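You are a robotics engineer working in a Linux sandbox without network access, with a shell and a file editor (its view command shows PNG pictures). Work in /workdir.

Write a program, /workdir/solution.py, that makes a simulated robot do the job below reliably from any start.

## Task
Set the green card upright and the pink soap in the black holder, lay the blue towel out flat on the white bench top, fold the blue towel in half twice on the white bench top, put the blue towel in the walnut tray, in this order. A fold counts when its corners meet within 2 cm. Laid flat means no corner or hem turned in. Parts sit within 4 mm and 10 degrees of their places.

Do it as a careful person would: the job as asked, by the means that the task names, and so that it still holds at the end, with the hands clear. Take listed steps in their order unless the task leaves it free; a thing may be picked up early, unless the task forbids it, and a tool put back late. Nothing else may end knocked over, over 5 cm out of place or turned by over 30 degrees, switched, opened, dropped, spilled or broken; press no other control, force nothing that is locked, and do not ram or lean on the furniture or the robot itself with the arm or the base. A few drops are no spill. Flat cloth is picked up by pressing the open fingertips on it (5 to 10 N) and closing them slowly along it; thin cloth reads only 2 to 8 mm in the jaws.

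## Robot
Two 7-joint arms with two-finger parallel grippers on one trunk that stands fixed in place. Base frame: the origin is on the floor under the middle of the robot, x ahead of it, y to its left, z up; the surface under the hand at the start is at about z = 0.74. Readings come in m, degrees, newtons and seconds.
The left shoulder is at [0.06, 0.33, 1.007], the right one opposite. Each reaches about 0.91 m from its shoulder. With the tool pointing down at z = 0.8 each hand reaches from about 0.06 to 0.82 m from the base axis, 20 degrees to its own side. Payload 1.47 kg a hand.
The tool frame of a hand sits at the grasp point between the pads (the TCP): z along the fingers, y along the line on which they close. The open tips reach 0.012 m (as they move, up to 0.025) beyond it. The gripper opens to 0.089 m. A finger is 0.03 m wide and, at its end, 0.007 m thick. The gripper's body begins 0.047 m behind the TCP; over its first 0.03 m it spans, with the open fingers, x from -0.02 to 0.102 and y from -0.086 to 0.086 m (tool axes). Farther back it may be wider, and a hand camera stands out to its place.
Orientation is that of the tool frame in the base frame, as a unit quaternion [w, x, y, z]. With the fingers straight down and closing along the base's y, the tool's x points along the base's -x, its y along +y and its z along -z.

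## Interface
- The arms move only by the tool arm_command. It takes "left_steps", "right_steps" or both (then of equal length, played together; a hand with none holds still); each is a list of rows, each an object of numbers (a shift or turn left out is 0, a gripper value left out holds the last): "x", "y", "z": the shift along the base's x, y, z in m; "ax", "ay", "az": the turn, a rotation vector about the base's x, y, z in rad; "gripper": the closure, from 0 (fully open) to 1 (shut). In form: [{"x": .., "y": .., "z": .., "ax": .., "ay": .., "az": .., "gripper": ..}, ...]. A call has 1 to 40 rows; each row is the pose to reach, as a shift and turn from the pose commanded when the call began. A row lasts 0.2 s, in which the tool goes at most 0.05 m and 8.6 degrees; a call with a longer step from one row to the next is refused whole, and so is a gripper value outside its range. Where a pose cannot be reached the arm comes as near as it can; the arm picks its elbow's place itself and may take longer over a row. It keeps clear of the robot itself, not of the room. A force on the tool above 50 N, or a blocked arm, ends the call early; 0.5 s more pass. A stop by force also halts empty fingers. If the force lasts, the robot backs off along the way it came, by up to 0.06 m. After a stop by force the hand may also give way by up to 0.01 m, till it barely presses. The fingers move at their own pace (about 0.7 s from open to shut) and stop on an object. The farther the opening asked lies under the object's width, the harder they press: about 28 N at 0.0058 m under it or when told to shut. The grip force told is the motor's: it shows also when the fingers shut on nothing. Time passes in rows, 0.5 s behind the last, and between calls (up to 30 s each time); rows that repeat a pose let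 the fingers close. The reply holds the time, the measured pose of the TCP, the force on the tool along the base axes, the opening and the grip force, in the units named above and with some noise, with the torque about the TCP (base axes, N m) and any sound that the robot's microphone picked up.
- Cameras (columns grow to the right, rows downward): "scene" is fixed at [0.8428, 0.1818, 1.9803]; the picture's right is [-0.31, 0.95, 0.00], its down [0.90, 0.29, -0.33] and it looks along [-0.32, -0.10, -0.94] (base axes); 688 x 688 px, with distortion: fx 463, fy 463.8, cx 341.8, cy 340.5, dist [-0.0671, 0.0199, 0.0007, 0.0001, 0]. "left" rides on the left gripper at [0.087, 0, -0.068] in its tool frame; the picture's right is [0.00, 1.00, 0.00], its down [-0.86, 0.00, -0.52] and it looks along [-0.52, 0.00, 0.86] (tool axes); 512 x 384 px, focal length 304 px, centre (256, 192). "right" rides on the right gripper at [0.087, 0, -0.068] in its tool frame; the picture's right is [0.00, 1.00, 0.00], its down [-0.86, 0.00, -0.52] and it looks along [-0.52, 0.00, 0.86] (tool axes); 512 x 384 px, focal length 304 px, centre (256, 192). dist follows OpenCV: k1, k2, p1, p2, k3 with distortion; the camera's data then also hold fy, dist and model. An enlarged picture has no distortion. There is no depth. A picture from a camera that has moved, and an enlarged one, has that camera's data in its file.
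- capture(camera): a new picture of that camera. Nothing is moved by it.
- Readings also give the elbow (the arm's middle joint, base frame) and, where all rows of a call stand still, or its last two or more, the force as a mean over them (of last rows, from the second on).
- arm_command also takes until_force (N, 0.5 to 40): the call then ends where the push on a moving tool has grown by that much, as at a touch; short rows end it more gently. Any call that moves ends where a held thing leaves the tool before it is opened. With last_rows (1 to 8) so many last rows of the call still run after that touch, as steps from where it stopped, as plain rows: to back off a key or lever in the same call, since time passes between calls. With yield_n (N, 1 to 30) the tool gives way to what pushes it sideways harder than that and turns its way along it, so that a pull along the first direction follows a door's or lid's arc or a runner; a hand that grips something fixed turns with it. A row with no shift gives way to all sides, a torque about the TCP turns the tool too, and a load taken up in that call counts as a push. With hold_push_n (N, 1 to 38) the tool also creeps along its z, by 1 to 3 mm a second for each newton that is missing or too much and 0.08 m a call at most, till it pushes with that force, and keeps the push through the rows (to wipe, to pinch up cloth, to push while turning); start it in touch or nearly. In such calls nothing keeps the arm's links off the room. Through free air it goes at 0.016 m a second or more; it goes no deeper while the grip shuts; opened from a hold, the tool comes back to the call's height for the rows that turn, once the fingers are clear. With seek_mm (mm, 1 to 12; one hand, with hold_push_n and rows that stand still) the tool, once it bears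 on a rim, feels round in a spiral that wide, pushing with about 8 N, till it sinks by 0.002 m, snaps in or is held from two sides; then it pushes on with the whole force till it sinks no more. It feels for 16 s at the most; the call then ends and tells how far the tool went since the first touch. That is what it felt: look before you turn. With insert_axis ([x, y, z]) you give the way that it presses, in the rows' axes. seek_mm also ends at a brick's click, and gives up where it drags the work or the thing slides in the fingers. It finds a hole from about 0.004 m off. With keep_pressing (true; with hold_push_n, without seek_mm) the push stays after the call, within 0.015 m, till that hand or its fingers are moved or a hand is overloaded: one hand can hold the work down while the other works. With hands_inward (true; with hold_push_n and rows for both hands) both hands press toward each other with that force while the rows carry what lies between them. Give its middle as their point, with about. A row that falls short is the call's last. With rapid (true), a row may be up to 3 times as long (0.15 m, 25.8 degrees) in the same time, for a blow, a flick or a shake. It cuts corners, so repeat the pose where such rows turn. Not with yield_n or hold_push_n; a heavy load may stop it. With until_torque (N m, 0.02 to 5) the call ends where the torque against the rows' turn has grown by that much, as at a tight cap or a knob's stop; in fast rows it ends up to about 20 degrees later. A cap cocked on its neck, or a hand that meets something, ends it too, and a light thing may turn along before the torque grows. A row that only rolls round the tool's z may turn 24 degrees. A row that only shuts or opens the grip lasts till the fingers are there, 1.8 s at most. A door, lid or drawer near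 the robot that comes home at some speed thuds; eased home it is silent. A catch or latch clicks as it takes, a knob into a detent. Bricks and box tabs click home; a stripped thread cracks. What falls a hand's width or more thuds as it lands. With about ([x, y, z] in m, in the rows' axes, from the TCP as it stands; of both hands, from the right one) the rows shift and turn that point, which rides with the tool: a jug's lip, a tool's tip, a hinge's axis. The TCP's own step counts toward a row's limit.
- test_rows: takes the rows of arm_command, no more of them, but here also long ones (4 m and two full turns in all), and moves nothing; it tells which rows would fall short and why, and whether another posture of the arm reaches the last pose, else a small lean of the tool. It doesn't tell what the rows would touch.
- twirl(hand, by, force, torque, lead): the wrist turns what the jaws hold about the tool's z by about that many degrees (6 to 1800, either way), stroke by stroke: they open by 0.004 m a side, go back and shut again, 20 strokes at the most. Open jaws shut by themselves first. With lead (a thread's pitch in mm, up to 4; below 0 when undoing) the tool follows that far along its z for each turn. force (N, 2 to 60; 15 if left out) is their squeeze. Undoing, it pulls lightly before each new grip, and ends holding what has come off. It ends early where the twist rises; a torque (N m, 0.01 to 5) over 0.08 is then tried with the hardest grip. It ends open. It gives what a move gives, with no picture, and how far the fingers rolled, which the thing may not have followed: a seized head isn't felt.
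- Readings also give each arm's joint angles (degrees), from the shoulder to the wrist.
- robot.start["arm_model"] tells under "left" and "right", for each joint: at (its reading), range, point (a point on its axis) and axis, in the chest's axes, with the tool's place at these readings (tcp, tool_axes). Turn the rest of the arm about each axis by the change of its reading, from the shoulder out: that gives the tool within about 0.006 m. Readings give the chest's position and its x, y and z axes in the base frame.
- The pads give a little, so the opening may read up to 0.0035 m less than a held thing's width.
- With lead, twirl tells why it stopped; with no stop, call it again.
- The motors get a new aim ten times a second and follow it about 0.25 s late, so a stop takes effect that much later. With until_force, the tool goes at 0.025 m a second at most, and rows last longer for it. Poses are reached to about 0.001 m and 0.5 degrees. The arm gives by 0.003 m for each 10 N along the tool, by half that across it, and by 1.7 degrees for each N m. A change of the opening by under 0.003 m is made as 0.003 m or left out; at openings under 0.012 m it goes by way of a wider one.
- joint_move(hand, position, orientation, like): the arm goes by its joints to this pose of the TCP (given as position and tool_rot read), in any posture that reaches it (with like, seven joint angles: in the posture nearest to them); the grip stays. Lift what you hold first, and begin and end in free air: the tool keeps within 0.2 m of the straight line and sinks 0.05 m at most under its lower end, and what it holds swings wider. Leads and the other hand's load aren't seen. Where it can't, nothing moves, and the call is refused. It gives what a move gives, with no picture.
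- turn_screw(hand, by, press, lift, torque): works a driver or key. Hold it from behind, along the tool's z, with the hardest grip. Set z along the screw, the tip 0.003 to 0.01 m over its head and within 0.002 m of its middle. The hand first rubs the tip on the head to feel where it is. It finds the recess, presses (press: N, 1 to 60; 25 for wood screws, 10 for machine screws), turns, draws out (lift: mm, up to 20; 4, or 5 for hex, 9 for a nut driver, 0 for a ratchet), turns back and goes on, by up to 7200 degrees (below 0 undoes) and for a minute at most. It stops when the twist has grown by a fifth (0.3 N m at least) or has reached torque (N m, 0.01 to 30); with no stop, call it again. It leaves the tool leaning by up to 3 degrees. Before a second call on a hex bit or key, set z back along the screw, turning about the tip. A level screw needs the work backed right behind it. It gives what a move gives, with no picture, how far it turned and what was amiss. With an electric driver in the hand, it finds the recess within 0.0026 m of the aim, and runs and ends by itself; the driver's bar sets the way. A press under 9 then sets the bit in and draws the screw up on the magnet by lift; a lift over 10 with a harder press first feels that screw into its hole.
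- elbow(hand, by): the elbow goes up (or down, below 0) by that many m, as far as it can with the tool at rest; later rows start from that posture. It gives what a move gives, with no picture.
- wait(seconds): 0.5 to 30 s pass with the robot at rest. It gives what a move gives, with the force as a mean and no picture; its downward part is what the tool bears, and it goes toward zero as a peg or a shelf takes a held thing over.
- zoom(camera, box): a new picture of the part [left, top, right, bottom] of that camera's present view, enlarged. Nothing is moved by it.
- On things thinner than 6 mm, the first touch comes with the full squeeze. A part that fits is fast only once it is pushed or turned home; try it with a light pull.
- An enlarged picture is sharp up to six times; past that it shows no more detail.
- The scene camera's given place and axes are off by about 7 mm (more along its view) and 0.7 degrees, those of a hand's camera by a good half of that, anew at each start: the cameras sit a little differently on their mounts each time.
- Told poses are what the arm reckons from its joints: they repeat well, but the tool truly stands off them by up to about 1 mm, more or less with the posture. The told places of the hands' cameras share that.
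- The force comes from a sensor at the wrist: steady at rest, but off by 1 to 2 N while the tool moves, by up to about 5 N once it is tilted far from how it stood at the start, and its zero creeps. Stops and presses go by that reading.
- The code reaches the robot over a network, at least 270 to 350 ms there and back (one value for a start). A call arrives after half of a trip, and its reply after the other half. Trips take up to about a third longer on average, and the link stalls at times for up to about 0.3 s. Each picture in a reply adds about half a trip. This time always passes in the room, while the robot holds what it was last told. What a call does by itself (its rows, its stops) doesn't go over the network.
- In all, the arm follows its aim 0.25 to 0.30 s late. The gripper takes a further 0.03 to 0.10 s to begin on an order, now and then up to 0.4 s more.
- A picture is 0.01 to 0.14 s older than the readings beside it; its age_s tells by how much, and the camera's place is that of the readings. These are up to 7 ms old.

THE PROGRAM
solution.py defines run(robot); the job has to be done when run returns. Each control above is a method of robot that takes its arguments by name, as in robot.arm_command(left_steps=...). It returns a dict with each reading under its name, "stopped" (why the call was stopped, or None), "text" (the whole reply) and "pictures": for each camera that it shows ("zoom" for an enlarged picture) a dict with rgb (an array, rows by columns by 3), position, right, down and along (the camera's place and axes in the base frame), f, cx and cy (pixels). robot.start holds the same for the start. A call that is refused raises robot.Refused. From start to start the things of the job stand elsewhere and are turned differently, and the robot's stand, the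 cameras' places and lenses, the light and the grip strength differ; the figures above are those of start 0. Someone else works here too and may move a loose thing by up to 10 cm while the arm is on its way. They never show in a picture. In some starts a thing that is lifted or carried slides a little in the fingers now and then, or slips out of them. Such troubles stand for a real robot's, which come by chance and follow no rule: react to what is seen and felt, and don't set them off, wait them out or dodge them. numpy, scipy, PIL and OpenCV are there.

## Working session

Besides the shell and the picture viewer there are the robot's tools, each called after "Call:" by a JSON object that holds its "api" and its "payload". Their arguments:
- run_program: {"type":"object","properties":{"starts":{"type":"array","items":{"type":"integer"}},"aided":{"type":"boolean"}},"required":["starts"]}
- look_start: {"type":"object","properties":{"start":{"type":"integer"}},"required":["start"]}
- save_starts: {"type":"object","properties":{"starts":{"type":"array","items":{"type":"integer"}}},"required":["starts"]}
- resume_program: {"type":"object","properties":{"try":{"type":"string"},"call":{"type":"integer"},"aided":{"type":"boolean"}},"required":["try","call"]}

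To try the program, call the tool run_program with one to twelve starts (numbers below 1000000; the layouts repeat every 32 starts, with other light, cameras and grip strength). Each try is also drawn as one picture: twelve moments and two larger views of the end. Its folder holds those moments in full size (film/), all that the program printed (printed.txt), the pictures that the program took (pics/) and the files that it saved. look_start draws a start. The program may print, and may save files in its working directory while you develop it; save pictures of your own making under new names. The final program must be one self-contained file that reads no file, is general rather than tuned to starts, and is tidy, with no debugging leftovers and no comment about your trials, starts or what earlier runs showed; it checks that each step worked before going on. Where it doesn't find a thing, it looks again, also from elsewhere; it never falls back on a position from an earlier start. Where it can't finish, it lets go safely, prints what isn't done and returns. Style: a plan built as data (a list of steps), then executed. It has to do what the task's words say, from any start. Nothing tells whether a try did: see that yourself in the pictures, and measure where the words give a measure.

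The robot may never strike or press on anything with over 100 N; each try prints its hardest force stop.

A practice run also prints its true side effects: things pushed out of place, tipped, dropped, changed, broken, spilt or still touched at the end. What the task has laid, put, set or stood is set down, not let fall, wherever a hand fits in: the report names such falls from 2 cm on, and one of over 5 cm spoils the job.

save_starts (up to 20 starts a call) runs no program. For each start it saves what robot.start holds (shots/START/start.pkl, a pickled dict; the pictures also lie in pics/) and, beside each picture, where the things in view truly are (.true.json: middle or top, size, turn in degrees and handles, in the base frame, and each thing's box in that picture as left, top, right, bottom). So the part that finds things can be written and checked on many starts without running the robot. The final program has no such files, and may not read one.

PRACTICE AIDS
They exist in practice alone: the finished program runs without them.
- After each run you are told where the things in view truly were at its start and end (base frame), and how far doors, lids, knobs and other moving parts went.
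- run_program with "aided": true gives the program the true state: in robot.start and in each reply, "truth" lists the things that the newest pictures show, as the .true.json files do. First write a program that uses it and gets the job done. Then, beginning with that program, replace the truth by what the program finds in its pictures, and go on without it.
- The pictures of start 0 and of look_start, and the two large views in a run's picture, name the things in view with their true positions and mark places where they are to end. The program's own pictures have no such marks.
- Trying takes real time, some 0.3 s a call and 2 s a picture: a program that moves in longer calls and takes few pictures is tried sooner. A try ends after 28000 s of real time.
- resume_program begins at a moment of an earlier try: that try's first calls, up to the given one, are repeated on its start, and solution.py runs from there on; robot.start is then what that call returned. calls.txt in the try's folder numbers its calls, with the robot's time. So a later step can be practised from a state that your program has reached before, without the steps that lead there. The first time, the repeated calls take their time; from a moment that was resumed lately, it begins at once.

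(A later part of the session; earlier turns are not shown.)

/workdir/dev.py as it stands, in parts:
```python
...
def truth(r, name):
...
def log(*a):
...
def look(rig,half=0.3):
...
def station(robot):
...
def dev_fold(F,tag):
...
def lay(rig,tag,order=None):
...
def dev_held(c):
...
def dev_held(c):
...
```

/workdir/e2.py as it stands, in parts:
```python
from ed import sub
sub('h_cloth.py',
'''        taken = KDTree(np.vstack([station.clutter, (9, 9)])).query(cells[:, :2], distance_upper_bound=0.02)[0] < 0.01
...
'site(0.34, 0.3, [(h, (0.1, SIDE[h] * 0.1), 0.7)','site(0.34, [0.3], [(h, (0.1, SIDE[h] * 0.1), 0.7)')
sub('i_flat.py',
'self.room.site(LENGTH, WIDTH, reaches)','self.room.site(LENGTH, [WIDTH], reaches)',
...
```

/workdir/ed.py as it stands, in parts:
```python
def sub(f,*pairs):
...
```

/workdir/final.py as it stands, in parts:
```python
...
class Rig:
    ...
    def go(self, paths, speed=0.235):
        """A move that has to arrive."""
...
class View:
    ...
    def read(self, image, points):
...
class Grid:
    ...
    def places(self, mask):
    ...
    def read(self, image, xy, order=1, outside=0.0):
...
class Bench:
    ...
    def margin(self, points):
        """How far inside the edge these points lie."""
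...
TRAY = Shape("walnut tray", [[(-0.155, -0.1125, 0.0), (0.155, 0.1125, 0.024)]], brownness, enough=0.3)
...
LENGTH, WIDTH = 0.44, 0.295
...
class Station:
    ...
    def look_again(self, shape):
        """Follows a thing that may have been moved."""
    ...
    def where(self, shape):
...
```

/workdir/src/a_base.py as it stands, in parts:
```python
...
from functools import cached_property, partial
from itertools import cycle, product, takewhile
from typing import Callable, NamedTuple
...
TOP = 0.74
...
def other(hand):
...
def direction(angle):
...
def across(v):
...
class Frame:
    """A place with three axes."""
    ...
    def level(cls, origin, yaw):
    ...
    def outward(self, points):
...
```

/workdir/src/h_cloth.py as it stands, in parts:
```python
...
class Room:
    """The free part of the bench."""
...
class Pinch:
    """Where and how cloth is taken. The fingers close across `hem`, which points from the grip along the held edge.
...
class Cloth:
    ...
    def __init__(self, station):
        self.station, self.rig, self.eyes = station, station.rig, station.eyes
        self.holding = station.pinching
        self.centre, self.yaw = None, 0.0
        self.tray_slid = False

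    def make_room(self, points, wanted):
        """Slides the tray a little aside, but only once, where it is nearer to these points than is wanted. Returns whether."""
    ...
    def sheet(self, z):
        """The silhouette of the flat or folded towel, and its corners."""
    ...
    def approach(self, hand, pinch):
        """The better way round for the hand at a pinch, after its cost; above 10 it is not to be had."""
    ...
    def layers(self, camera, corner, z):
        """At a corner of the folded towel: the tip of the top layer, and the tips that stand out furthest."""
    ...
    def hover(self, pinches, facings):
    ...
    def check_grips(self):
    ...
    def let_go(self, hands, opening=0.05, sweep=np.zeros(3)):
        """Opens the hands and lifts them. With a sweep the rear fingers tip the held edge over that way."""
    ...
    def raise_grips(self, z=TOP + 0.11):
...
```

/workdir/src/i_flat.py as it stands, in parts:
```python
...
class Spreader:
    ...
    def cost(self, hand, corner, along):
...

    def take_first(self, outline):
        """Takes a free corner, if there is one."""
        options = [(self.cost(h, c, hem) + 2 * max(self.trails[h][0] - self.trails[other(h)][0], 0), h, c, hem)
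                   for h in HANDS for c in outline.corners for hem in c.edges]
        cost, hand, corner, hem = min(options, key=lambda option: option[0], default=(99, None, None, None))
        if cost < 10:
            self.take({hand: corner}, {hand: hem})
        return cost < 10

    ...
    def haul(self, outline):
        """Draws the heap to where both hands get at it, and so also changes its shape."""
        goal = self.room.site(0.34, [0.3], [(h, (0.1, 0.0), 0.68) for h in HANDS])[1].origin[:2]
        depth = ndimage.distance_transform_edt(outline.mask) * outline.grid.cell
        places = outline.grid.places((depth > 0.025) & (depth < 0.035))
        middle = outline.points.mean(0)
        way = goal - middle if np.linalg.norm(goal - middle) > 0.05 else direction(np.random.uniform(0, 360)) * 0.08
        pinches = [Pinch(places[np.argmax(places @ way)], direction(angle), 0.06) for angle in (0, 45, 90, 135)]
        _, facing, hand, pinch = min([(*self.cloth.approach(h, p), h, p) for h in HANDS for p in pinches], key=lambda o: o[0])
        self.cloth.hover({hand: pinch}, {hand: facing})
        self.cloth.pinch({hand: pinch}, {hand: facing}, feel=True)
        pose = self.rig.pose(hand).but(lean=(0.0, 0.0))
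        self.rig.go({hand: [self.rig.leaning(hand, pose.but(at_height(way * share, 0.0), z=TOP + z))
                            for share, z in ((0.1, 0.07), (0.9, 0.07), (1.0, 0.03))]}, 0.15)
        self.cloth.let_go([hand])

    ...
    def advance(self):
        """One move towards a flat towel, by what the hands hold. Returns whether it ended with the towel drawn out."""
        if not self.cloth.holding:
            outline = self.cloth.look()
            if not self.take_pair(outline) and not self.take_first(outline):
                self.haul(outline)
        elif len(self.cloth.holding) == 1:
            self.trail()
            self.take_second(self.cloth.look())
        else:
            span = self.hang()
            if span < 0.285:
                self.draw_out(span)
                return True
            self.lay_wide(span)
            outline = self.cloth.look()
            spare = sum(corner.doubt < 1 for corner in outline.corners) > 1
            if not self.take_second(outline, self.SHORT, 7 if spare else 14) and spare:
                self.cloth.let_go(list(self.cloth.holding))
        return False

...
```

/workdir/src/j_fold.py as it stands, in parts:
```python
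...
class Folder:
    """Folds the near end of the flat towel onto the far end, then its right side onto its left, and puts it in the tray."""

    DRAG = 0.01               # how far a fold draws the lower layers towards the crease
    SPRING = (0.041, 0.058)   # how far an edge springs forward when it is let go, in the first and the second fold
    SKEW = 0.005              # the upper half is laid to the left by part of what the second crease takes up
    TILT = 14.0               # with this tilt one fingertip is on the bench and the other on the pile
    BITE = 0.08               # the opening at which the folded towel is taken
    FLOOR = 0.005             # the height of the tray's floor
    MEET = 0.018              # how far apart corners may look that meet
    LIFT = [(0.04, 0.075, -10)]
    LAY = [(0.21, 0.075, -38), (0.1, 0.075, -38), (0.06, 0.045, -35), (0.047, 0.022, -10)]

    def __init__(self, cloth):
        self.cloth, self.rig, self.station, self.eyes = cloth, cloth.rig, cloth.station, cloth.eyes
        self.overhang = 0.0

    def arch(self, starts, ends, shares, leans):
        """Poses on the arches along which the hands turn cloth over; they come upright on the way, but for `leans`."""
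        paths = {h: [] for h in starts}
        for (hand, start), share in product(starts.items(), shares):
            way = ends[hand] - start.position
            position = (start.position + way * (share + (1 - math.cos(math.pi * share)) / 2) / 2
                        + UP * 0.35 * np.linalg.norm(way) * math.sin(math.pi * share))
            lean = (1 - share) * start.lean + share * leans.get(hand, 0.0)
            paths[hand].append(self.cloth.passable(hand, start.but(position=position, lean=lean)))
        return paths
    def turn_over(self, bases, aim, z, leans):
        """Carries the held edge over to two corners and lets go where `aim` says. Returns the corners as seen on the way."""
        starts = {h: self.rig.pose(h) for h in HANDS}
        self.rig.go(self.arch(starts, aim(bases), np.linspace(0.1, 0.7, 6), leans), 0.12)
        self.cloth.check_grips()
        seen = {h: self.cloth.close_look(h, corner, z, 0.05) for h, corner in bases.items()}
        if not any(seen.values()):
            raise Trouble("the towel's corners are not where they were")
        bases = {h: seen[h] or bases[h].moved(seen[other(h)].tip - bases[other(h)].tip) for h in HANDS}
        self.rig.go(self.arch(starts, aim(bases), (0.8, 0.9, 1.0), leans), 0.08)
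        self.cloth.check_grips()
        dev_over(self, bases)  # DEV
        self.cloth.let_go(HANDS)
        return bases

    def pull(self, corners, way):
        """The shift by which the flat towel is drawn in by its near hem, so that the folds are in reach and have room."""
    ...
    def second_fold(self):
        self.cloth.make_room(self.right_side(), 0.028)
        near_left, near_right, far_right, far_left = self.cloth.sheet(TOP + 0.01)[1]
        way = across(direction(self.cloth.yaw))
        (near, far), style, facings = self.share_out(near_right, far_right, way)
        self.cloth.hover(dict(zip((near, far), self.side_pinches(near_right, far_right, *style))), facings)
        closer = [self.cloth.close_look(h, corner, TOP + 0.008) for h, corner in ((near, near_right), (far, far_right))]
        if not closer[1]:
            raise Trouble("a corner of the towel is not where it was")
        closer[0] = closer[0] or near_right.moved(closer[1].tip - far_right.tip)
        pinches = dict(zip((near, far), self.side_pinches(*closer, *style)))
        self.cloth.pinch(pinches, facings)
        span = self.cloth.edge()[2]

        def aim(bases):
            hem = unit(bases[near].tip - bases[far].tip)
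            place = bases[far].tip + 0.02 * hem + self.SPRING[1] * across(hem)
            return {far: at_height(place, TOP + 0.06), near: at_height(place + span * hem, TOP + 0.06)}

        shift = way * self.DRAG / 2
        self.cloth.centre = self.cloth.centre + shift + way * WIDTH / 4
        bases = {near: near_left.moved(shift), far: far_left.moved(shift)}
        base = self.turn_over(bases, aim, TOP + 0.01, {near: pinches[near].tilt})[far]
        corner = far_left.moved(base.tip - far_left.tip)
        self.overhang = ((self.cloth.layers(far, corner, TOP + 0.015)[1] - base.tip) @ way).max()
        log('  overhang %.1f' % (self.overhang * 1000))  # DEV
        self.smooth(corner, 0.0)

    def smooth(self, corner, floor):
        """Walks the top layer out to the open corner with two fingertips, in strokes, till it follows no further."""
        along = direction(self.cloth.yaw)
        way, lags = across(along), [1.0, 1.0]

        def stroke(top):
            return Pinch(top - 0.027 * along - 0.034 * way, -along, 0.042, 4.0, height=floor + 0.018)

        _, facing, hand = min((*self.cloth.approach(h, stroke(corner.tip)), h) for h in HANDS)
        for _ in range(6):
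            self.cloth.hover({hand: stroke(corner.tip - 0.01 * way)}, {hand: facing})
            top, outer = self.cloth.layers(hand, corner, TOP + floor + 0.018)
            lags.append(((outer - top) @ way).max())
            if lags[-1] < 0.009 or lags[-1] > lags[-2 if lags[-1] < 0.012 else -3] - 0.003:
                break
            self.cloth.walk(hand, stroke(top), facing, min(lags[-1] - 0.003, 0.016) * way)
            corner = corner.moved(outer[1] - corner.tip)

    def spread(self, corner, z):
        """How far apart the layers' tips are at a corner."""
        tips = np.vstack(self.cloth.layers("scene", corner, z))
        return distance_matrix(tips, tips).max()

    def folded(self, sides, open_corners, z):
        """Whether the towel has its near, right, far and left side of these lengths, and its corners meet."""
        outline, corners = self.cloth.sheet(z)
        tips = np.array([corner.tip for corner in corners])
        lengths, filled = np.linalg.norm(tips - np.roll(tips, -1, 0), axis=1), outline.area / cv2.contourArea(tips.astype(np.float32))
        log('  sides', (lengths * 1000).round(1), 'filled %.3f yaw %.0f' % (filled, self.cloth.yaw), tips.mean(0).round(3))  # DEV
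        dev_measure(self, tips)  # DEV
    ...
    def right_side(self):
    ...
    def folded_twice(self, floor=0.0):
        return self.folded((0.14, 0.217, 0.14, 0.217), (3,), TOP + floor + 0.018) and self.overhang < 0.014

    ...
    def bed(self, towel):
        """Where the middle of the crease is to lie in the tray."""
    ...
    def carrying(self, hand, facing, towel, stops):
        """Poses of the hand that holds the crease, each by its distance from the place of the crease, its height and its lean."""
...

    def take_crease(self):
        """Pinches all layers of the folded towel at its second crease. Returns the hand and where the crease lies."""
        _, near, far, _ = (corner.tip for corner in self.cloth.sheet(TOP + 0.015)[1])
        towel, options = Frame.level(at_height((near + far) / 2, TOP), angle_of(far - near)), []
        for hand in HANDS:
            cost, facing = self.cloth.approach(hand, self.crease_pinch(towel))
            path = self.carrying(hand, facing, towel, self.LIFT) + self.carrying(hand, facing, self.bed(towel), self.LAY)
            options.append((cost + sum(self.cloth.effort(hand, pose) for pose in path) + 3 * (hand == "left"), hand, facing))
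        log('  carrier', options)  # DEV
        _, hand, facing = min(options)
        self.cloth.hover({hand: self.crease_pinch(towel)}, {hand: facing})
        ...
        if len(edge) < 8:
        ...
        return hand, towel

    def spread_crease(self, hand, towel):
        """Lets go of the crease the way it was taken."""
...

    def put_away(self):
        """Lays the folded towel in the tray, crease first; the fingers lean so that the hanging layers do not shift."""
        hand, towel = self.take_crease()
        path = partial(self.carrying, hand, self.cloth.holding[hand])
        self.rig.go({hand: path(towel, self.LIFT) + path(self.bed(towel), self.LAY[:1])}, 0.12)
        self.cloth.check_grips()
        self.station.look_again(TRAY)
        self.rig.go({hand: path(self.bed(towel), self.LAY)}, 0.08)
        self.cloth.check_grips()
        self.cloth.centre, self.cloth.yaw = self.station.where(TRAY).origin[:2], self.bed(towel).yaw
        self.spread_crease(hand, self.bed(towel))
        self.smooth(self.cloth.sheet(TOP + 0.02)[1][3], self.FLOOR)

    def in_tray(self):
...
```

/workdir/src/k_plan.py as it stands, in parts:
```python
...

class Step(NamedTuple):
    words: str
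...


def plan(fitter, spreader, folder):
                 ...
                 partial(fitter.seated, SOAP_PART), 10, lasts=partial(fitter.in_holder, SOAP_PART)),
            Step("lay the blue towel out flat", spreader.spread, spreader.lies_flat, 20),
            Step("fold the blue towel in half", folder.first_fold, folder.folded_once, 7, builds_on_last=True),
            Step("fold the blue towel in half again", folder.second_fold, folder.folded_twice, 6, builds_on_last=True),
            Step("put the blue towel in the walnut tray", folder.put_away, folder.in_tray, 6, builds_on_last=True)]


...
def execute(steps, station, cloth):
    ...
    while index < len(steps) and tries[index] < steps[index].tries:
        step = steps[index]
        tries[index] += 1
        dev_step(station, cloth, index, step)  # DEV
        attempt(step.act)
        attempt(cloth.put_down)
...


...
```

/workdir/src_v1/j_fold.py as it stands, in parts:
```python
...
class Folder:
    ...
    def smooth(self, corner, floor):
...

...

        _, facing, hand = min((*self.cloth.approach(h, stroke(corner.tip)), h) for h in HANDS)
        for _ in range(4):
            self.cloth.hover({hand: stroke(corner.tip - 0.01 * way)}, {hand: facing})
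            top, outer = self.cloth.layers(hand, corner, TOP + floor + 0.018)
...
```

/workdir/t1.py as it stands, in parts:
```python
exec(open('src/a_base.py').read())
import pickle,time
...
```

```bash
cd /workdir && cat src/f_station.py src/e_outline.py; cat solution.py; cat lg.sh; cat ed.py
```

```text
# ---------------------------------------------------------------- the workplace

class Station:
    """The robot at the bench, with what it knows of the things there."""

    LEVELS = {HOLDER: TOP, CARD: TOP + 0.008, SOAP: TOP, TRAY: TOP}

    def __init__(self, robot):
        self.rig = Rig(robot)
        self.eyes = Eyes(self.rig, robot.start["pictures"])
        self.bench = Bench(self.eyes.whole["scene"])
        self.things, self.held, self.pinching, self.gauged = {}, self.rig.loads, {}, set()
        self.last_view = self.sighted = None
        self.clutter = self.heap = np.zeros((0, 2))

    def rest(self, hand, back=0.0):
        """A pose that leaves the view free and keeps off the walls."""
        side = 1 if hand == "left" else -1
        y = float(np.clip(0.52 * side, self.bench.low[1] - 0.1, self.bench.high[1] - 0.02))
        position = np.array([0.30 - back if abs(y) > 0.48 else 0.34 - back / 2, y, 1.0 + back])
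        busy = hand in self.held or hand in self.pinching
        return Pose(position, self.rig.chain[hand].azimuth(position), opening=None if busy else 0.04)

    def park(self, hands=HANDS, back=0.0):
        goals = {h: self.rest(h, back) for h in hands if self.rig.miss(h, self.rest(h, back)) > 0.4}
        if goals:
            self.rig.move({h: self.rig.route(h, goal, TOP + 0.14)[::2] for h, goal in goals.items()})
        for hand, goal in goals.items():
            if self.rig.miss(hand, goal) > 0.4 or abs(self.rig.joints(hand)[2]) > 25 and goal.opening:
                self.rig.unwind(hand, goal)

    def prepare(self):
        """Parks the arms, looks the bench over and gauges the hand cameras."""
        for hand in HANDS:
            self.rig.unwind(hand, self.rest(hand))
        view = self.eyes.look("scene")
        self.bench = Bench(view)
        self.eyes.balance("scene", view, self.level_points(self.bench.low, self.bench.high))
        self.survey()
        for hand in sorted(set(HANDS) - self.gauged):
            self.gauge(hand)

    def ready(self):
        return len(self.gauged) == len(HANDS)

    @staticmethod
    def level_points(low, high, count=30):
        return np.array([(x, y, TOP) for x, y in product(*np.linspace(low, high, count).T)])

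    def survey(self):
        """Finds the things, the towel and whatever else stands on the bench, with the scene camera."""
        self.park()
        found, clutter, heap = {}, [], []
        for start in (0.0, 0.58):
            low = self.bench.low + [0.0, start]
            view = self.eyes.look("scene", self.level_points(low, low + [0.62, 0.81], 2))
            for shape in set(self.LEVELS) - {load for load, _ in self.held.values()}:
                frame = shape.find(view, self.level(shape), self.bench)
                if frame and (shape not in found or view.inside(view.project(shape.corners(frame))).all()):
                    found[shape] = frame
            grid = Grid(low, low + [0.69, 0.81], 0.006)
            cloth = grid.from_above(view, TOP + 0.01, blueness(view))[0] > 0.5
            cloth = ndimage.binary_opening(cloth, iterations=3)
            odd = np.maximum(darkness(view), np.hypot(view.red, view.blue) / 0.3).astype(np.float32)
            odd = (grid.from_above(view, TOP + 0.02, odd)[0] > 0.5) & ~ndimage.binary_dilation(cloth, iterations=3)
            clutter.append(grid.places(ndimage.binary_opening(ndimage.binary_closing(odd))))
            heap.append(grid.places(cloth))
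        log('  survey', {s.name[-4:]: (f.origin[:2] * 1000).round().astype(int).tolist() for s, f in found.items()})  # DEV
        self.things.update(found)
        self.clutter, self.heap = np.vstack(clutter), np.vstack(heap)
        if self.sighted and HOLDER in found:
            self.align(found[HOLDER], self.sighted)
        self.sighted = None
        self.clutter = self.clutter[self.bench.margin(self.clutter) > 0.03]
        for shape in set(self.things) - {CARD}:
            local = self.things[shape].inward(np.insert(self.clutter, 2, TOP, axis=1))[:, :2]
            self.clutter = self.clutter[np.any(np.abs(local) > shape.size[:2] / 2 + 0.022, axis=1)]

    def align(self, seen, measured):
        """Shifts the scene camera, and all that it told, so that it agrees with a hand camera."""
        shift = at_height(measured.origin - seen.origin, 0.0)
        if np.linalg.norm(self.eyes.offset["scene"] + shift) < 0.05:
            self.eyes.offset["scene"] = self.eyes.offset["scene"] + shift
            self.things = {shape: Frame(frame.origin + shift, frame.axes) for shape, frame in self.things.items()}
            self.bench.low, self.clutter, self.heap = (xy + shift[:2] for xy in (self.bench.low, self.clutter, self.heap))

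    def obstacles(self, but=()):
        """Points on everything hard that stands on the bench."""
        points = [shape.points(frame) for shape, frame in self.things.items() if shape not in but]
        return np.vstack(points + [np.insert(self.clutter, 2, TOP + z, axis=1) for z in (0.02, 0.07)])

    def free_spots(self, hand, room, but=()):
        """Places in easy reach with that much bare bench around them, the nearest to the hand first."""
        spots = self.level_points(self.bench.low, self.bench.high, 60)[:, :2]
        taken = np.vstack([self.obstacles(but)[:, :2], self.heap])
        space = np.minimum(KDTree(taken).query(spots)[0], self.bench.margin(spots))
        if TRAY in self.things:
            space[np.linalg.norm(spots - self.things[TRAY].origin[:2], axis=1) < 0.15] = 0.0
        reach = np.linalg.norm(spots - self.rig.chain[hand].shoulder[:2], axis=1)
        cost = 20 * np.maximum(room - space, 0) + 20 * np.maximum(np.abs(reach - 0.48) - 0.21, 0)
        return spots[np.argsort(cost + np.linalg.norm(spots - self.rig.position(hand)[:2], axis=1))]

    def gauge(self, hand):
        for attempt, spot in enumerate(self.free_spots(hand, 0.11)[:120:30]):
            heading = self.rig.chain[hand].azimuth(spot) + 40 * attempt
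            pose = Pose(at_height(spot + 0.02 * direction(heading), TOP + 0.035), heading, opening=MAX_OPENING)
            self.rig.travel({hand: self.rig.leaning(hand, pose)})
            view = self.eyes.look(hand)
            if self.eyes.gauge(hand, view):
                self.eyes.balance(hand, view, self.level_points(spot - 0.05, spot + 0.05))
                self.gauged.add(hand)
                return self.park([hand])
        raise Trouble(f"the {hand} camera does not see its fingertips")

    def level(self, shape):
        """The height on which a thing stands."""
        seats = {CARD: Holder.SLOT, SOAP: Holder.RECESS}
        if shape in seats and shape in self.things and HOLDER in self.things:
            if np.all(np.abs(self.things[HOLDER].inward(self.things[shape].origin)[:2]) < HOLDER.size[:2] / 2):
                return TOP + seats[shape][2]
        return self.LEVELS[shape]

    def sight(self, hand, shape):
        """Looks for a thing with a hand's camera, first closely and then widely."""
        last = self.things.get(shape)
        for part in [shape.corners(last, 0.03), None] if last else [None]:
            view = self.last_view = self.eyes.look(hand, part)
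            if hand in self.held:
                load, grip = self.held[hand]
                view.hide(load.corners(self.rig.tool(hand) @ grip, 0.002))
            frame = shape.find(view, self.level(shape), self.bench, last)
            if frame:
                return frame
        return None

    def search(self, shape):
        """Looks for a thing again: with the arms further back, then from above with each hand."""
        others = dict(self.things)
        others.pop(shape, None)
        for back in (0.0, 0.1):
            self.park(back=back)
            for low in self.level_points(self.bench.low, self.bench.low + [0.2, 0.9], 2)[:, :2].tolist() + [None]:
                part = None if low is None else self.level_points(low, np.add(low, 0.5), 2)
                frame = shape.find(self.eyes.look("scene", part), self.LEVELS[shape], self.bench)
                if frame:
                    self.things = {**others, shape: frame}
                    return
        self.things = others
        for y in np.linspace(self.bench.high[1] - 0.25, self.bench.low[1] + 0.25, 5):
            hand = "left" if y > 0 else "right"
            self.park([other(hand)])
            pose = Pose((self.bench.low[0] + 0.1, y, 1.05), 180.0 if y > 0 else -180.0)
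            pose = pose.but(heading=self.rig.chain[hand].azimuth(pose.position) + 160 * np.sign(y))
            self.rig.move({hand: self.rig.route(hand, self.rig.leaning(hand, pose), 1.0)})
            frame = self.sight(hand, shape)
            if frame:
                self.things[shape] = frame
                return
        raise Trouble(f"the {shape.name} is not to be seen")

    def look_again(self, shape):
        """Follows a thing that may have been moved."""
        last = self.where(shape)
        view = self.eyes.look("scene", shape.corners(last, 0.11))
        self.things[shape] = shape.find(view, self.level(shape), self.bench, last) or last
        log('  again', shape.name, ((self.things[shape].origin - last.origin) * 1000).round(), self.things[shape] is last)  # DEV

    def where(self, shape):
        if shape not in self.things:
            self.search(shape)
        return self.things[shape]

    def home_in(self, hand, shape, hover):
        """Hovers over a thing till the hand's camera finds it where it was expected."""
        for _ in range(6):
            expected = self.where(shape)
            self.park([other(hand)])
            self.rig.travel({hand: hover(expected)}, TOP + 0.15)
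            frame = self.sight(hand, shape)
            if not frame:
                del self.things[shape]
                continue
            if not self.eyes.offset["scene"].any():
                self.align(expected, frame)
            self.things[shape] = frame
            self.sighted = frame if shape is HOLDER else None
            swing = abs(wrap(frame.yaw - expected.yaw, shape.period))
            if np.linalg.norm(frame.origin - expected.origin) < 0.008 and swing < 4:
                return frame
        raise Trouble(f"the {shape.name} does not stay in view")


# ---------------------------------------------------------------- the towel's silhouette

LENGTH, WIDTH = 0.44, 0.295


class Corner:
    """A corner of a silhouette, with the straight edges that leave it."""

    def __init__(self, tip, edges, lengths=(0.1, 0.1), blunt=0.0):
        self.tip, self.edges = np.array(tip, float), np.array(edges, float)
        self.lengths, self.blunt, self.covered = np.array(lengths), blunt, 0.0
        self.inward = unit(self.edges.sum(0))
        self.angle = math.degrees(math.acos(np.clip(self.edges[0] @ self.edges[1], -1.0, 1.0)))

    def moved(self, shift):
        return Corner(self.tip + shift, self.edges)

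    @property
    def doubt(self):
        """Near 0 for a free corner of the cloth itself; above 2 for what is more likely made by a fold."""
        return (((self.angle - 90) / 11) ** 2 + (max(self.blunt - 0.002, 0) / 0.002) ** 2
                + np.sum(np.maximum(0.045 - self.lengths, 0) / 0.012) + self.covered)


class Outline:
    """The silhouette of the blue cloth, seen from above."""

    STEP = 0.002

    def __init__(self, view, centre, half, z=TOP + 0.005):
        self.grid = grid = Grid(np.asarray(centre)[:2] - half, np.asarray(centre)[:2] + half, max(0.001, half / 280))
        blue, seen = grid.from_above(view, z, blueness(view))
        self.seen = seen & (grid.from_above(view, z, view.clear)[0] > 0)
        self.light = np.log(grid.from_above(view, z, view.colour[..., 2])[0] + 1.0)
        labels, count = ndimage.label(ndimage.binary_opening((cv2.GaussianBlur(blue, (0, 0), 0.7) > 0.5) & seen))
        sizes = np.bincount(labels.ravel(), minlength=2)[1:]
        self.mask = ndimage.binary_fill_holes(labels == np.argmax(sizes) + 1)
        self.area = self.mask.sum() * grid.cell ** 2
        self.points = grid.places(self.mask)[::7]
        self.border = self.trace() if self.area > 4e-4 else np.zeros((0, 2))

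    def trace(self):
        contour = max(cv2.findContours(self.mask.astype(np.uint8), cv2.RETR_EXTERNAL, cv2.CHAIN_APPROX_NONE)[0], key=len)
        line = self.grid.place(contour[::1 if cv2.contourArea(contour, True) > 0 else -1, 0])
        line = ndimage.gaussian_filter1d(line, 1.0, axis=0, mode="wrap")
        run = np.r_[0.0, np.cumsum(np.linalg.norm(np.diff(line, axis=0), axis=1))]
        return np.column_stack([np.interp(np.arange(0.0, run[-1], self.STEP), run, part) for part in line.T])

    @cached_property
    def known(self):
        """Which points of the border are the cloth's edge, and not that of something in front."""
        clear = ndimage.binary_erosion(self.seen, iterations=4).astype(np.float32)
        return self.grid.read(clear, self.border, order=0) > 0.5

    def edge(self, index, sense):
        """The straight stretch of border that leaves a point: a point on it, its direction and its length."""
        order = (index + sense * np.arange(2, min(250, len(self.border) // 2))) % len(self.border)
        points, count = self.border[order], 5
        while count < len(points) and self.known[order[count]]:
            chord = points[count] - points[0]
            if np.abs((points[:count] - points[0]) @ across(unit(chord))).max() > 0.0008 + 0.03 * np.linalg.norm(chord):
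                break
            count += 1
        near = points[:min(max(count - 2, 4), 22)]
        way = np.linalg.svd(near - near.mean(0))[2][0]
        return near.mean(0), way * np.sign(way @ (near[-1] - near[0])), (count + 1) * self.STEP

    def sheet(self, yaw):
        """The silhouette's four extreme corners, near left, near right, far right and far left as seen along `yaw`."""
        way = direction(yaw + wrap(cv2.minAreaRect(self.border.astype(np.float32))[2] - yaw, 90))
        tips = [self.border[np.argmax(self.border @ (x * way + y * across(way)))] for x, y in ((-1, 1), (-1, -1), (1, -1), (1, 1))]
        return [Corner(tip, (unit(tips[i - 3] - tip), unit(tips[i - 1] - tip))) for i, tip in enumerate(tips)]

    def steepness(self, blur):
        """By what share the brightness changes in a millimetre; it is high where one layer ends on another."""
        return ndimage.gaussian_gradient_magnitude(self.light, blur / self.grid.cell) * 0.001 / self.grid.cell

    @property
    def plain(self):
        """Whether no edge of a turned corner or a pleat runs across the top."""
        inner = ndimage.distance_transform_edt(self.mask) * self.grid.cell > 0.036
        return inner.any() and np.percentile(self.steepness(0.0012)[inner & self.seen], 99.5) < 0.03

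    def layers(self, inward):
        """At the open corner of a pile: the tip of the top layer, and the tips that stand out furthest."""
        reach = round(0.055 / self.grid.cell)
        cells = np.dstack(np.mgrid[-reach:reach + 1, -reach:reach + 1][::-1])
        depth = np.linalg.norm(cells, axis=2)
        wedge = ((cells @ inward >= 0.8 * depth) & (depth <= reach)).astype(np.float32)
        steep = self.steepness(0.0008)
        labels = ndimage.label(~self.mask | (steep > max(0.035, 4 * np.median(steep[self.mask]))), np.ones((3, 3)))[0]
        rough = ((labels > 0) & (np.bincount(labels.ravel())[labels] > 12)).astype(np.float32)
        smooth = self.grid.places(self.mask & (cv2.filter2D(rough, -1, wedge, borderType=cv2.BORDER_CONSTANT) < 3.5))
        if not len(smooth):
            raise Trouble("the top layer of the towel is not smooth")
        outer = [self.border[np.argmin(self.border @ direction(angle_of(inward) + swing))] for swing in (-25, 0, 25)]
        return smooth[np.argmin(smooth @ inward)], np.array(outer)

    @cached_property
    def corners(self):
        """The outward corners, the likeliest to be the cloth's own first."""
        if len(self.border) < 40:
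            return []
        before, after = self.border - np.roll(self.border, 5, 0), np.roll(self.border, -5, 0) - self.border
        bend = np.degrees(np.arctan2(before[:, 0] * after[:, 1] - before[:, 1] * after[:, 0], np.sum(before * after, 1)))
        inner = ndimage.binary_erosion(self.mask, iterations=round(0.006 / self.grid.cell))
        places, steep = self.grid.places(inner), self.steepness(0.0015)[inner]
        found = []
        for index in np.flatnonzero((bend > 40) & (bend == ndimage.maximum_filter1d(bend, 11, mode="wrap"))):
            if not self.known[(index + np.arange(-5, 6)) % len(bend)].all():
                continue
            (a, first, reach), (b, second, other_reach) = self.edge(index, 1), self.edge(index, -1)
            if abs(first @ second) > 0.87:
                continue
            tip = a + first * np.linalg.solve(np.column_stack([first, -second]), b - a)[0]
            corner = Corner(tip, (first, second), (reach, other_reach), np.linalg.norm(self.border - tip, axis=1).min())
            near = np.linalg.norm(places - tip, axis=1) < 0.048
            corner.covered = min(3.0, 30 * np.mean(steep[near] > 0.03)) if near.any() else 3.0
            found.append(corner)
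        return sorted(found, key=lambda corner: corner.doubt)
exec(open('/workdir/dev.py').read())
CK={'3':'112_start3/ck_165'}[os.getcwd().split('start')[-1]]
def run(robot):
    st,c,F=landed(robot); rig=st.rig
    K=c.sheet(TOP+0.015)[1]; state2(F,'before'); v=variant()
    if v==0:
        settle(F,(F.LIFT,F.LAY[1:]),0.07); settle(F,(F.LIFT,F.LAY[1:]),0.05)
    if v==1:
        settle(F,([(0.04,0.075,-10),(0.05,0.13,-10)],[(0.1,0.1,-38),(0.075,0.06,-45),(0.055,0.04,-40),(0.047,0.022,-10)]),0.07)
#!/bin/bash
# lg.sh RUN [starts]
r=$1; shift
for d in runs/${r}_start*; do s=${d##*start}; if [ $# -gt 0 ] && ! [[ " $* " == *" $s "* ]]; then continue; fi; echo "== $s"; grep -v -E '^(in hand|   err|lowered|true up)' $d/log.txt | sed -E 's/F=\[[^]]*\] //g; s/ +/ /g; s/; the commanded.*one//' | cut -c1-${W:-170}; done
def sub(f,*pairs):
    f='/workdir/src/'+f if '/' not in f else f
    s=open(f).read()
    for a,b in zip(pairs[::2],pairs[1::2]):
        assert s.count(a)==1,(f,a,s.count(a))
        s=s.replace(a,b)
    open(f,'w').write(s)
```

```bash
cd /workdir && ls runs | tail -30; for d in runs/130_* runs/131_*; do echo == $d; cut -c1-200 $d/log.txt; done; W=170 ./lg.sh 122 101 | tail -70
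```

```text
111_start14
111_start21
111_start3
112_start10
112_start14
112_start21
112_start3
113_start12
113_start6
113_start8
113_start9
114_start9
115_start57
116_start57
117_start12
118_start12
119_start6
120_start6
121_start6
122_start100
122_start101
123_start3
124_start3
125_start3
126_start3
127_start3
128_start3
129_start3
130_start3
131_start3
== runs/130_start3
resumed /workdir/runs/112_start3/ck_165.pkl
[383 rt10] look 168 area 0.26 open 0.27 | 0.2 #0 d250 | 0.3 #0 d122 | 3.0 #3 d4 | 3.1 #2 d217
[383] before [[-6, 3], [1, 2], [2, -24]] base [646, 160] z [3, 9, 18, 25] SPREAD 28.2 top 0.776
variant 0
[383 rt13] look 170 area 0.26 open 0.27 | 0.2 #0 d250 | 0.2 #0 d122 | 3.0 #3 d4 | 3.0 #2 d217
  carrier [(np.float64(153.09374888025388), 'left', 180), (np.float64(23.701876023332968), 'right', 180)]
[395.8 rt41] pinched lean [14]  l: p=[0.3  0.52 1.  ] F=[ 0.5 -0.6  0.2] o=0.0396 r: p=[0.525 0.147 0.749] F=[-1.2 -3.6 11.8] o=0.0163
[398]   lifted [[-4, 7], [3, 5], [1, -10]] base [647, 83] z [3, 9, 15, 24] SPREAD 17.5 top 0.843
[402]   down [[-4, 7], [3, 6], [1, 4]] base [658, 35] z [3, 9, 17, 27] SPREAD 7.8 top 0.802
[407] settled [[-4, 6], [4, 5], [4, -9]] base [661, 42] z [3, 9, 18, 26] SPREAD 16.4 top 0.779
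[414 rt98] look 185 area 0.24 open 0.25 | 0.9 #2 d253 | 2.0 #0 d133 | 3.2 #2 d218
  carrier [(np.float64(153.0294041616539), 'left', 180), (np.float64(23.78501554395663), 'right', 180)]
[425.0 rt122] pinched lean [14]  l: p=[0.3  0.52 1.  ] F=[0.8 0.  0. ] o=0.0396 r: p=[0.536 0.07  0.749] F=[-1.  -3.5 11.1] o=0.0173
[427]   lifted [[-5, 6], [5, 7], [7, -5]] base [632, 120] z [3, 8, 15, 21] SPREAD 15.6 top 0.852
[432]   down [[-4, 7], [3, 10], [-48, 62]] base [645, 86] z [3, 8, 24, 3] SPREAD 79.1 top 0.807
[437] settled [[-4, 6], [6, 11], [7, 1]] base [647, 86] z [3, 8, 16, 19] SPREAD 12.2 top 0.781
== runs/131_start3
resumed /workdir/runs/112_start3/ck_165.pkl
[382 rt11] look 168 area 0.26 open 0.27 | 0.2 #0 d250 | 0.3 #0 d122 | 3.0 #3 d4 | 3.1 #2 d217
[382] before [[-6, 3], [1, 2], [2, -24]] base [646, 160] z [3, 9, 18, 25] SPREAD 28.2 top 0.776
variant 1
[382 rt14] look 170 area 0.26 open 0.27 | 0.2 #0 d250 | 0.2 #0 d122 | 3.0 #3 d4 | 3.0 #2 d217
  carrier [(np.float64(153.09374888025388), 'left', 180), (np.float64(23.701876023332968), 'right', 180)]
[393.9 rt36] pinched lean [14]  l: p=[0.3  0.52 1.  ] F=[ 0.7 -0.1  0. ] o=0.0396 r: p=[0.526 0.145 0.749] F=[ 0.3 -2.5 10.8] o=0.0156
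[396]   lifted [[0, 14], [7, 56], [18, 64]] base [615, 38] z [3, 7, 21, 51] SPREAD 66.6 top 0.896
[401]   down [[0, -9], [-11, 8], [-44, 56]] base [653, 21] z [3, 9, 11, 6] SPREAD 78.6 top 0.803
[406] settled [[0, -9], [-26, 15], [-32, 47]] base [657, 21] z [3, 9, 7, 30] SPREAD 64.2 top 0.794
== 101grep: runs/122_start101/log.txt: No such file or directory
```

```bash
cd /workdir && grep -h HELD runs/11[0-3]_*/log.txt runs/10*_*/log.txt 2>/dev/null | grep -o 'd[0-9]* o[0-9.]*' | sort | awk '{print $2}' | tr -d o | sort -n | awk '{printf "%s ",$1}'; echo; grep -h OVER runs/*/log.txt | sed 's/.*\] \[/[/' | tail -30 | tr '\n' ' '; echo; cat runs/122_start100/printed.txt | cut -c1-150 | head -60; python3 t20.py 2>&1 | tail -40 | cut -c1-200
```

```text
3.3 3.3 3.6 4.1 4.3 4.3 4.3 4.3 4.3 4.4 4.4 4.4 4.4 4.4 4.8 4.8 4.8 4.8 4.8 4.8 4.8 4.8 4.9 4.9 4.9 4.9 4.9 4.9 5.1 5.1 5.1 5.1 5.1 5.1 5.1 5.3 5.3 5.3 5.3 5.3 5.3 5.3 5.7 5.7 5.9 6.0 6.0 6.0 6.0 6.0 6.1 6.3 6.3 6.3 6.4 6.4 6.4 6.4 6.4 6.4 6.5 6.5 6.5 6.5 6.7 6.7 6.8 6.8 6.9 7.0 7.7 13.5 13.7 
[0.0062, 0.0109] [0.0062, 0.0137] [0.0062, 0.014] [0.0086, 0.0137] [0.0074, 0.0137] [0.0074, 0.014] [0.0082, 0.0144] [0.0082, 0.0117] [0.0082, 0.0137] [0.0074, 0.0137] [0.0074, 0.0152] [0.0047, 0.0047] [0.007, 0.0137] [0.012, 0.0087] [0.0056, 0.0036] [0.0077, 0.0096] [0.0069, 0.0099] 
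not done: lay the blue towel out flat
not done: fold the blue towel in half
not done: fold the blue towel in half again
not done: put the blue towel in the walnut tray
0 site [ 0.62 -0.  ] 0 pull -0.19 0.000 f2 3.8 l (0, 0) room L 0.083 R 0.137 t0.1
1 site [0.56 0.02] 0 pull -0.15 0.000 f2 3.7 l (0, 0) room L 0.077 R 0.042 t0.1
2 site [ 0.51 -0.05] 0 pull -0.10 0.000 f2 4.0 l (0, 0) room L 0.093 R 0.061 t0.1
3 site [0.51 0.01] 0 pull -0.10 0.000 f2 3.7 l (0, 0) room L 0.089 R 0.062 t0.1
4 site [ 0.51 -0.05] 0 pull -0.10 0.000 f2 4.0 l (0, 0) room L 0.099 R 0.074 t0.1
5 site [0.55 0.03] 0 pull -0.14 0.000 f2 3.6 l (0, 0) room L 0.055 R 0.054 t0.2
6 site [0.57 0.19] -10 pull -0.14 -0.017 f2 6.1 r (8, 0) room L 0.245 R 0.044 t0.1
7 site [0.57 0.28] -10 pull -0.14 0.011 f2 10.2 r (0, 0) room L 0.032 R 0.043 t0.1
8 site [ 0.6  -0.06] -15 pull -0.01 0.002 f2 27.7 l (32, -40) room L 0.010 R 0.008 t0.1
9 site [0.59 0.28] -10 pull -0.16 0.019 f2 11.3 r (8, 0) room L 0.092 R 0.043 t0.1
10 site [0.52 0.19] -5 pull -0.10 0.004 f2 5.8 r (8, 0) room L 0.087 R 0.045 t0.1
11 site [ 0.62 -0.12] 0 pull -0.19 0.000 f2 4.1 l (0, 0) room L 0.104 R 0.084 t0.1
12 site [ 0.53 -0.1 ] 5 pull -0.11 0.013 f2 4.5 l (0, 0) room L 0.006 R 0.034 t0.1
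13 site [ 0.57 -0.  ] 0 pull -0.16 0.000 f2 3.7 l (0, 0) room L 0.152 R 0.170 t0.1
14 site [ 0.62 -0.02] 0 pull -0.17 0.007 f2 3.9 l (0, 0) room L 0.005 R 0.023 t0.2
15 site [ 0.51 -0.08] 0 pull -0.10 0.000 f2 4.2 l (0, 0) room L 0.097 R 0.066 t0.1
16 site [ 0.62 -0.  ] 0 pull -0.19 0.000 f2 3.8 l (0, 0) room L 0.110 R 0.077 t0.1
17 site [ 0.58 -0.1 ] 5 pull -0.16 0.000 f2 4.3 l (0, 0) room L 0.042 R 0.047 t0.1
18 site [0.55 0.07] 0 pull -0.14 0.006 f2 3.8 l (8, 0) room L 0.061 R 0.044 t0.1
19 site [ 0.52 -0.08] 5 pull -0.10 0.000 f2 4.6 l (0, 0) room L 0.069 R 0.061 t0.2
20 site [ 0.62 -0.04] 0 pull -0.19 0.000 f2 4.0 l (0, 0) room L 0.066 R 0.054 t0.1
21 site [0.59 0.12] 0 pull -0.18 0.000 f2 4.5 l (8, 0) room L 0.085 R 0.075 t0.1
22 site [ 0.51 -0.04] 0 pull -0.10 0.000 f2 4.0 l (0, 0) room L 0.077 R 0.058 t0.2
23 site [ 0.63 -0.04] 0 pull -0.20 0.016 f2 3.9 l (0, 0) room L 0.019 R 0.042 t0.1
24 site [0.6  0.04] -10 pull -0.17 -0.014 f2 7.3 l (8, 0) room L 0.025 R 0.028 t0.1
25 site [0.55 0.03] 0 pull -0.14 0.000 f2 3.6 l (0, 0) room L 0.057 R 0.072 t0.1
26 site [0.54 0.08] 0 pull -0.13 0.000 f2 3.8 l (8, 0) room L 0.067 R 0.060 t0.1
27 site [ 0.57 -0.23] 0 pull -0.16 0.026 f2 7.4 l (8, -20) room L 0.031 R 0.082 t0.1
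28 site [0.52 0.15] -5 pull -0.10 -0.016 f2 5.6 r (8, 0) room L 0.091 R 0.053 t0.3
29 site [ 0.65 -0.35] 15 pull -0.18 0.007 f2 259.1 l (8, -40) room L 0.033 R 0.127 t0.1
30 site [ 0.67 -0.06] 0 pull -0.19 -0.023 f2 4.2 l (0, 0) room L 0.027 R 0.155 t0.1
31 site [0.52 0.3 ] -5 pull -0.10 -0.012 f2 8.6 r (8, 0) room L 0.064 R 0.043 t0.1
```

```bash
cd /workdir && cp -r src src_v2 && cat > e1.py <<'EOF'
from ed import sub
sub('j_fold.py',
'''    DRAG = 0.01               # how far a fold draws the lower layers towards the crease
    SPRING = (0.041, 0.058)   # how far an edge springs forward when it is let go, in the first and the second fold
    SKEW = 0.005              # the upper half is laid to the left by part of what the second crease takes up
    TILT = 14.0               # with this tilt one fingertip is on the bench and the other on the pile
    BITE = 0.08               # the opening at which the folded towel is taken
    FLOOR = 0.005             # the height of the tray's floor
    MEET = 0.018              # how far apart corners may look that meet
    LIFT = [(0.04, 0.075, -10)]
    LAY = [(0.21, 0.075, -38), (0.1, 0.075, -38), (0.06, 0.045, -35), (0.047, 0.022, -10)]

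    def __init__(self, cloth):
        self.cloth, self.rig, self.station, self.eyes = cloth, cloth.rig, cloth.station, cloth.eyes
        self.overhang = 0.0
''','''    DRAG = 0.01               # how far a fold draws the lower layers towards the crease
    SPRING = (0.041, 0.064)   # how far an edge springs forward when it is let go, in the first and the second fold
    SKEW = 0.003              # the upper half is laid to the left by part of what the second crease takes up
    CREEP = 0.004             # how far the upper layers creep forward when the pile is lifted and laid down
    TILT = 14.0               # with this tilt one fingertip is on the bench and the other on the pile
    BITE = 0.08               # the opening at which the folded towel is taken
    FLOOR = 0.005             # the height of the tray's floor
    MEET = 0.017              # how far apart corners may look that meet
    LIFT = [(0.04, 0.075, -10)]
    BEYOND = [(0.21, 0.075, -38)]
    LAY = [(0.1, 0.075, -38), (0.06, 0.045, -35), (0.047, 0.022, -10)]

    def __init__(self, cloth):
        self.cloth, self.rig, self.station, self.eyes = cloth, cloth.rig, cloth.station, cloth.eyes
        self.spring, self.overhang = self.SPRING[1], 0.0
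''',
'''        self.cloth.let_go(HANDS)
        return bases
''','''        self.cloth.let_go(HANDS)
        self.cloth.layered = True
        return bases
''',
'self.SPRING[1] * across(hem)','self.spring * across(hem)',
'''        log('  overhang %.1f' % (self.overhang * 1000))  # DEV
        self.smooth(corner, 0.0)

    def smooth(self, corner, floor):
        """Walks the top layer out to the open corner with two fingertips, in strokes, till it follows no further."""
        along = direction(self.cloth.yaw)
        way, lags = across(along), [1.0, 1.0]
''','''        log('  overhang %.1f' % (self.overhang * 1000))  # DEV
        self.spring += np.clip(self.overhang - 0.004, -0.008, 0.016) / 2
        self.even_out()

    def lag(self, z):
        """The open corner of the pile, and how far the top layer stays behind it."""
        corner = self.cloth.sheet(z)[1][3]
        top, outer = self.cloth.layers("scene", corner, z)
        return corner, ((outer - top) @ across(direction(self.cloth.yaw))).max()

    def even_out(self):
        """Lifts the pile by its crease and lays it down again a little aside, which lets the top layer catch up."""
        def aside(towel):
            return towel @ Frame.level((0.0, -0.065, 0.0), 0)

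        for limit in (0.012, 0.0145):
            corner, lag = self.lag(TOP + 0.018)
            dev_state(self, 'lag %.1f' % (lag * 1000))  # DEV
            if lag < limit or self.overhang + self.CREEP > self.MEET:
                return
            room, path = Room(self.station), self.right_side() - 0.085 * across(direction(self.cloth.yaw))
            if min(room.grid.read(room.space, path).min(), room.bench.margin(path).min()) < 0.025:
                return self.smooth(corner, 0.0)
            hand, towel = self.take_crease(aside, self.LAY)
            self.rig.go({hand: self.carrying(hand, self.cloth.holding[hand], towel, self.LIFT)}, 0.12)
            self.lay(hand, aside(towel))

    def smooth(self, corner, floor):
        """Walks the top layer out to the open corner with two fingertips, in strokes, till it follows no further."""
        along = direction(self.cloth.yaw)
        way, lags = across(along), [1.0, 1.0]
''',
'''        for _ in range(6):
            self.cloth.hover({hand: stroke''','''        for _ in range(4):
            self.cloth.hover({hand: stroke''',
'if lags[-1] < 0.009 or lags[-1] > lags[-2 if lags[-1] < 0.012 else -3] - 0.003:','if lags[-1] < 0.012 or lags[-1] > lags[-3] - 0.003:',
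'and self.overhang < 0.014','and self.overhang < self.MEET',
'''    def take_crease(self):
        """Pinches all layers of the folded towel at its second crease. Returns the hand and where the crease lies."""
''','''    def take_crease(self, bed, stops):
        """Pinches all layers at the second crease, with the hand that best carries it to a bed. Returns the hand and the crease."""
''',
'self.carrying(hand, facing, self.bed(towel), self.LAY)\n            options','self.carrying(hand, facing, bed(towel), stops)\n            options',
'''    def put_away(self):
        """Lays the folded towel in the tray, crease first; the fingers lean so that the hanging layers do not shift."""
        hand, towel = self.take_crease()
        path = partial(self.carrying, hand, self.cloth.holding[hand])
        self.rig.go({hand: path(towel, self.LIFT) + path(self.bed(towel), self.LAY[:1])}, 0.12)
        self.cloth.check_grips()
        self.station.look_again(TRAY)
        self.rig.go({hand: path(self.bed(towel), self.LAY)}, 0.08)
        self.cloth.check_grips()
        self.cloth.centre, self.cloth.yaw = self.station.where(TRAY).origin[:2], self.bed(towel).yaw
        self.spread_crease(hand, self.bed(towel))
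        self.smooth(self.cloth.sheet(TOP + 0.02)[1][3], self.FLOOR)
''','''    def lay(self, hand, bed, approach=()):
        """Lays the pile down, crease last; the fingers lean so that the hanging layers do not shift."""
        self.rig.go({hand: self.carrying(hand, self.cloth.holding[hand], bed, [*approach, *self.LAY])}, 0.08)
        self.cloth.check_grips()
        self.cloth.centre, self.cloth.yaw = bed.outward((0.0, WIDTH / 4, 0.0))[:2], bed.yaw
        self.overhang += self.CREEP
        self.spread_crease(hand, bed)

    def put_away(self):
        hand, towel = self.take_crease(self.bed, self.BEYOND + self.LAY)
        path = partial(self.carrying, hand, self.cloth.holding[hand])
        self.rig.go({hand: path(towel, self.LIFT) + path(self.bed(towel), self.BEYOND)}, 0.12)
        self.cloth.check_grips()
        self.station.look_again(TRAY)
        self.lay(hand, self.bed(towel), self.BEYOND)
        corner, lag = self.lag(TOP + self.FLOOR + 0.018)
        dev_state(self, 'tray lag %.1f' % (lag * 1000))  # DEV
        if lag > 0.0145:
            self.smooth(corner, self.FLOOR)
''')
sub('h_cloth.py','''        self.tray_slid = False

''','''        self.tray_slid = self.layered = False

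''')
sub('i_flat.py',
'''    def take_first(self, outline):
        """Takes a free corner, if there is one."""
        options = [(self.cost(h, c, hem) + 2 * max(self.trails[h][0] - self.trails[other(h)][0], 0), h, c, hem)
                   for h in HANDS for c in outline.corners for hem in c.edges]
''','''    def handicap(self, hand):
        """How much worse this hand is placed than the other to draw the towel out."""
        return 2 * max(self.trails[hand][0] - self.trails[other(hand)][0], 0)

    def take_on_top(self, pinches):
        """Makes the handiest of these pinches on top of the heap. Returns the hand."""
        options = [(*self.cloth.approach(h, pinch), h, pinch) for h in HANDS for pinch in pinches]
        _, facing, hand, pinch = min(options, key=lambda option: option[0] + self.handicap(option[2]))
        self.cloth.hover({hand: pinch}, {hand: facing})
        self.cloth.pinch({hand: pinch}, {hand: facing}, feel=True)
        return hand

    def peel(self):
        """Takes the top layer alone at the open corner of a folded towel."""
        self.cloth.layered = False
        corner = self.cloth.sheet(TOP + 0.012)[1][3]
        tip = self.cloth.layers("scene", corner, TOP + 0.015)[0]
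        hand = self.take_on_top([Pinch(tip + 0.02 * hem + 0.026 * side, hem, 0.04, 5.0) for hem, side in permutations(corner.edges)])
        self.doubts[hand] = 1.0
        self.cloth.raise_grips()
        dev_held(self.cloth)  # DEV

    def take_first(self, outline):
        """Takes a free corner, if there is one."""
        options = [(self.cost(h, c, hem) + self.handicap(h), h, c, hem) for h in HANDS for c in outline.corners for hem in c.edges]
''',
'''        pinches = [Pinch(places[np.argmax(places @ way)], direction(angle), 0.06) for angle in (0, 45, 90, 135)]
        _, facing, hand, pinch = min([(*self.cloth.approach(h, p), h, p) for h in HANDS for p in pinches], key=lambda o: o[0])
        self.cloth.hover({hand: pinch}, {hand: facing})
        self.cloth.pinch({hand: pinch}, {hand: facing}, feel=True)
''','''        hand = self.take_on_top([Pinch(places[np.argmax(places @ way)], direction(angle), 0.06) for angle in (0, 45, 90, 135)])
''',
'''        if not self.cloth.holding:
            outline = self.cloth.look()
''','''        if self.cloth.layered:
            self.peel()
        elif not self.cloth.holding:
            outline = self.cloth.look()
''')
sub('a_base.py','cycle, product,','cycle, permutations, product,')
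sub('k_plan.py','spreader.lies_flat, 20)','spreader.lies_flat, 40)',
'''class Step(NamedTuple):''','''PATIENCE = 3000.0   # the seconds after which the towel is not laid out anew


class Step(NamedTuple):''',
'''        step = steps[index]
        tries''','''        step = steps[index]
        if station.rig.state["clock"] > PATIENCE and not step.builds_on_last:
            break
        tries''',
"folder.folded_once, 7,","folder.folded_once, 12,","folder.folded_twice, 6,","folder.folded_twice, 10,")
EOF
python3 e1.py && cat >> dev.py <<'EOF'
def dev_state(F,tag):
    t=truth(F.rig,'blue towel')
    if not t or 'own_corners' not in t: return log('  ',tag)
    dev_fold(F,tag)
EOF
sed -i 's/PATIENCE = 3000.0   # the seconds after which the towel is not laid out anew/PATIENCE = 3000.0   # the seconds after which the work is not begun anew/' src/k_plan.py
python3 build.py && python3 chk.py; cat > solution.py <<'EOF'
exec(open('/workdir/dev.py').read())
MAXT=1100; MAXBACK=1
EOF
```

```text
2195 lines
undefined set()
unused []
unused stores {'_'} set()
longest 143
```

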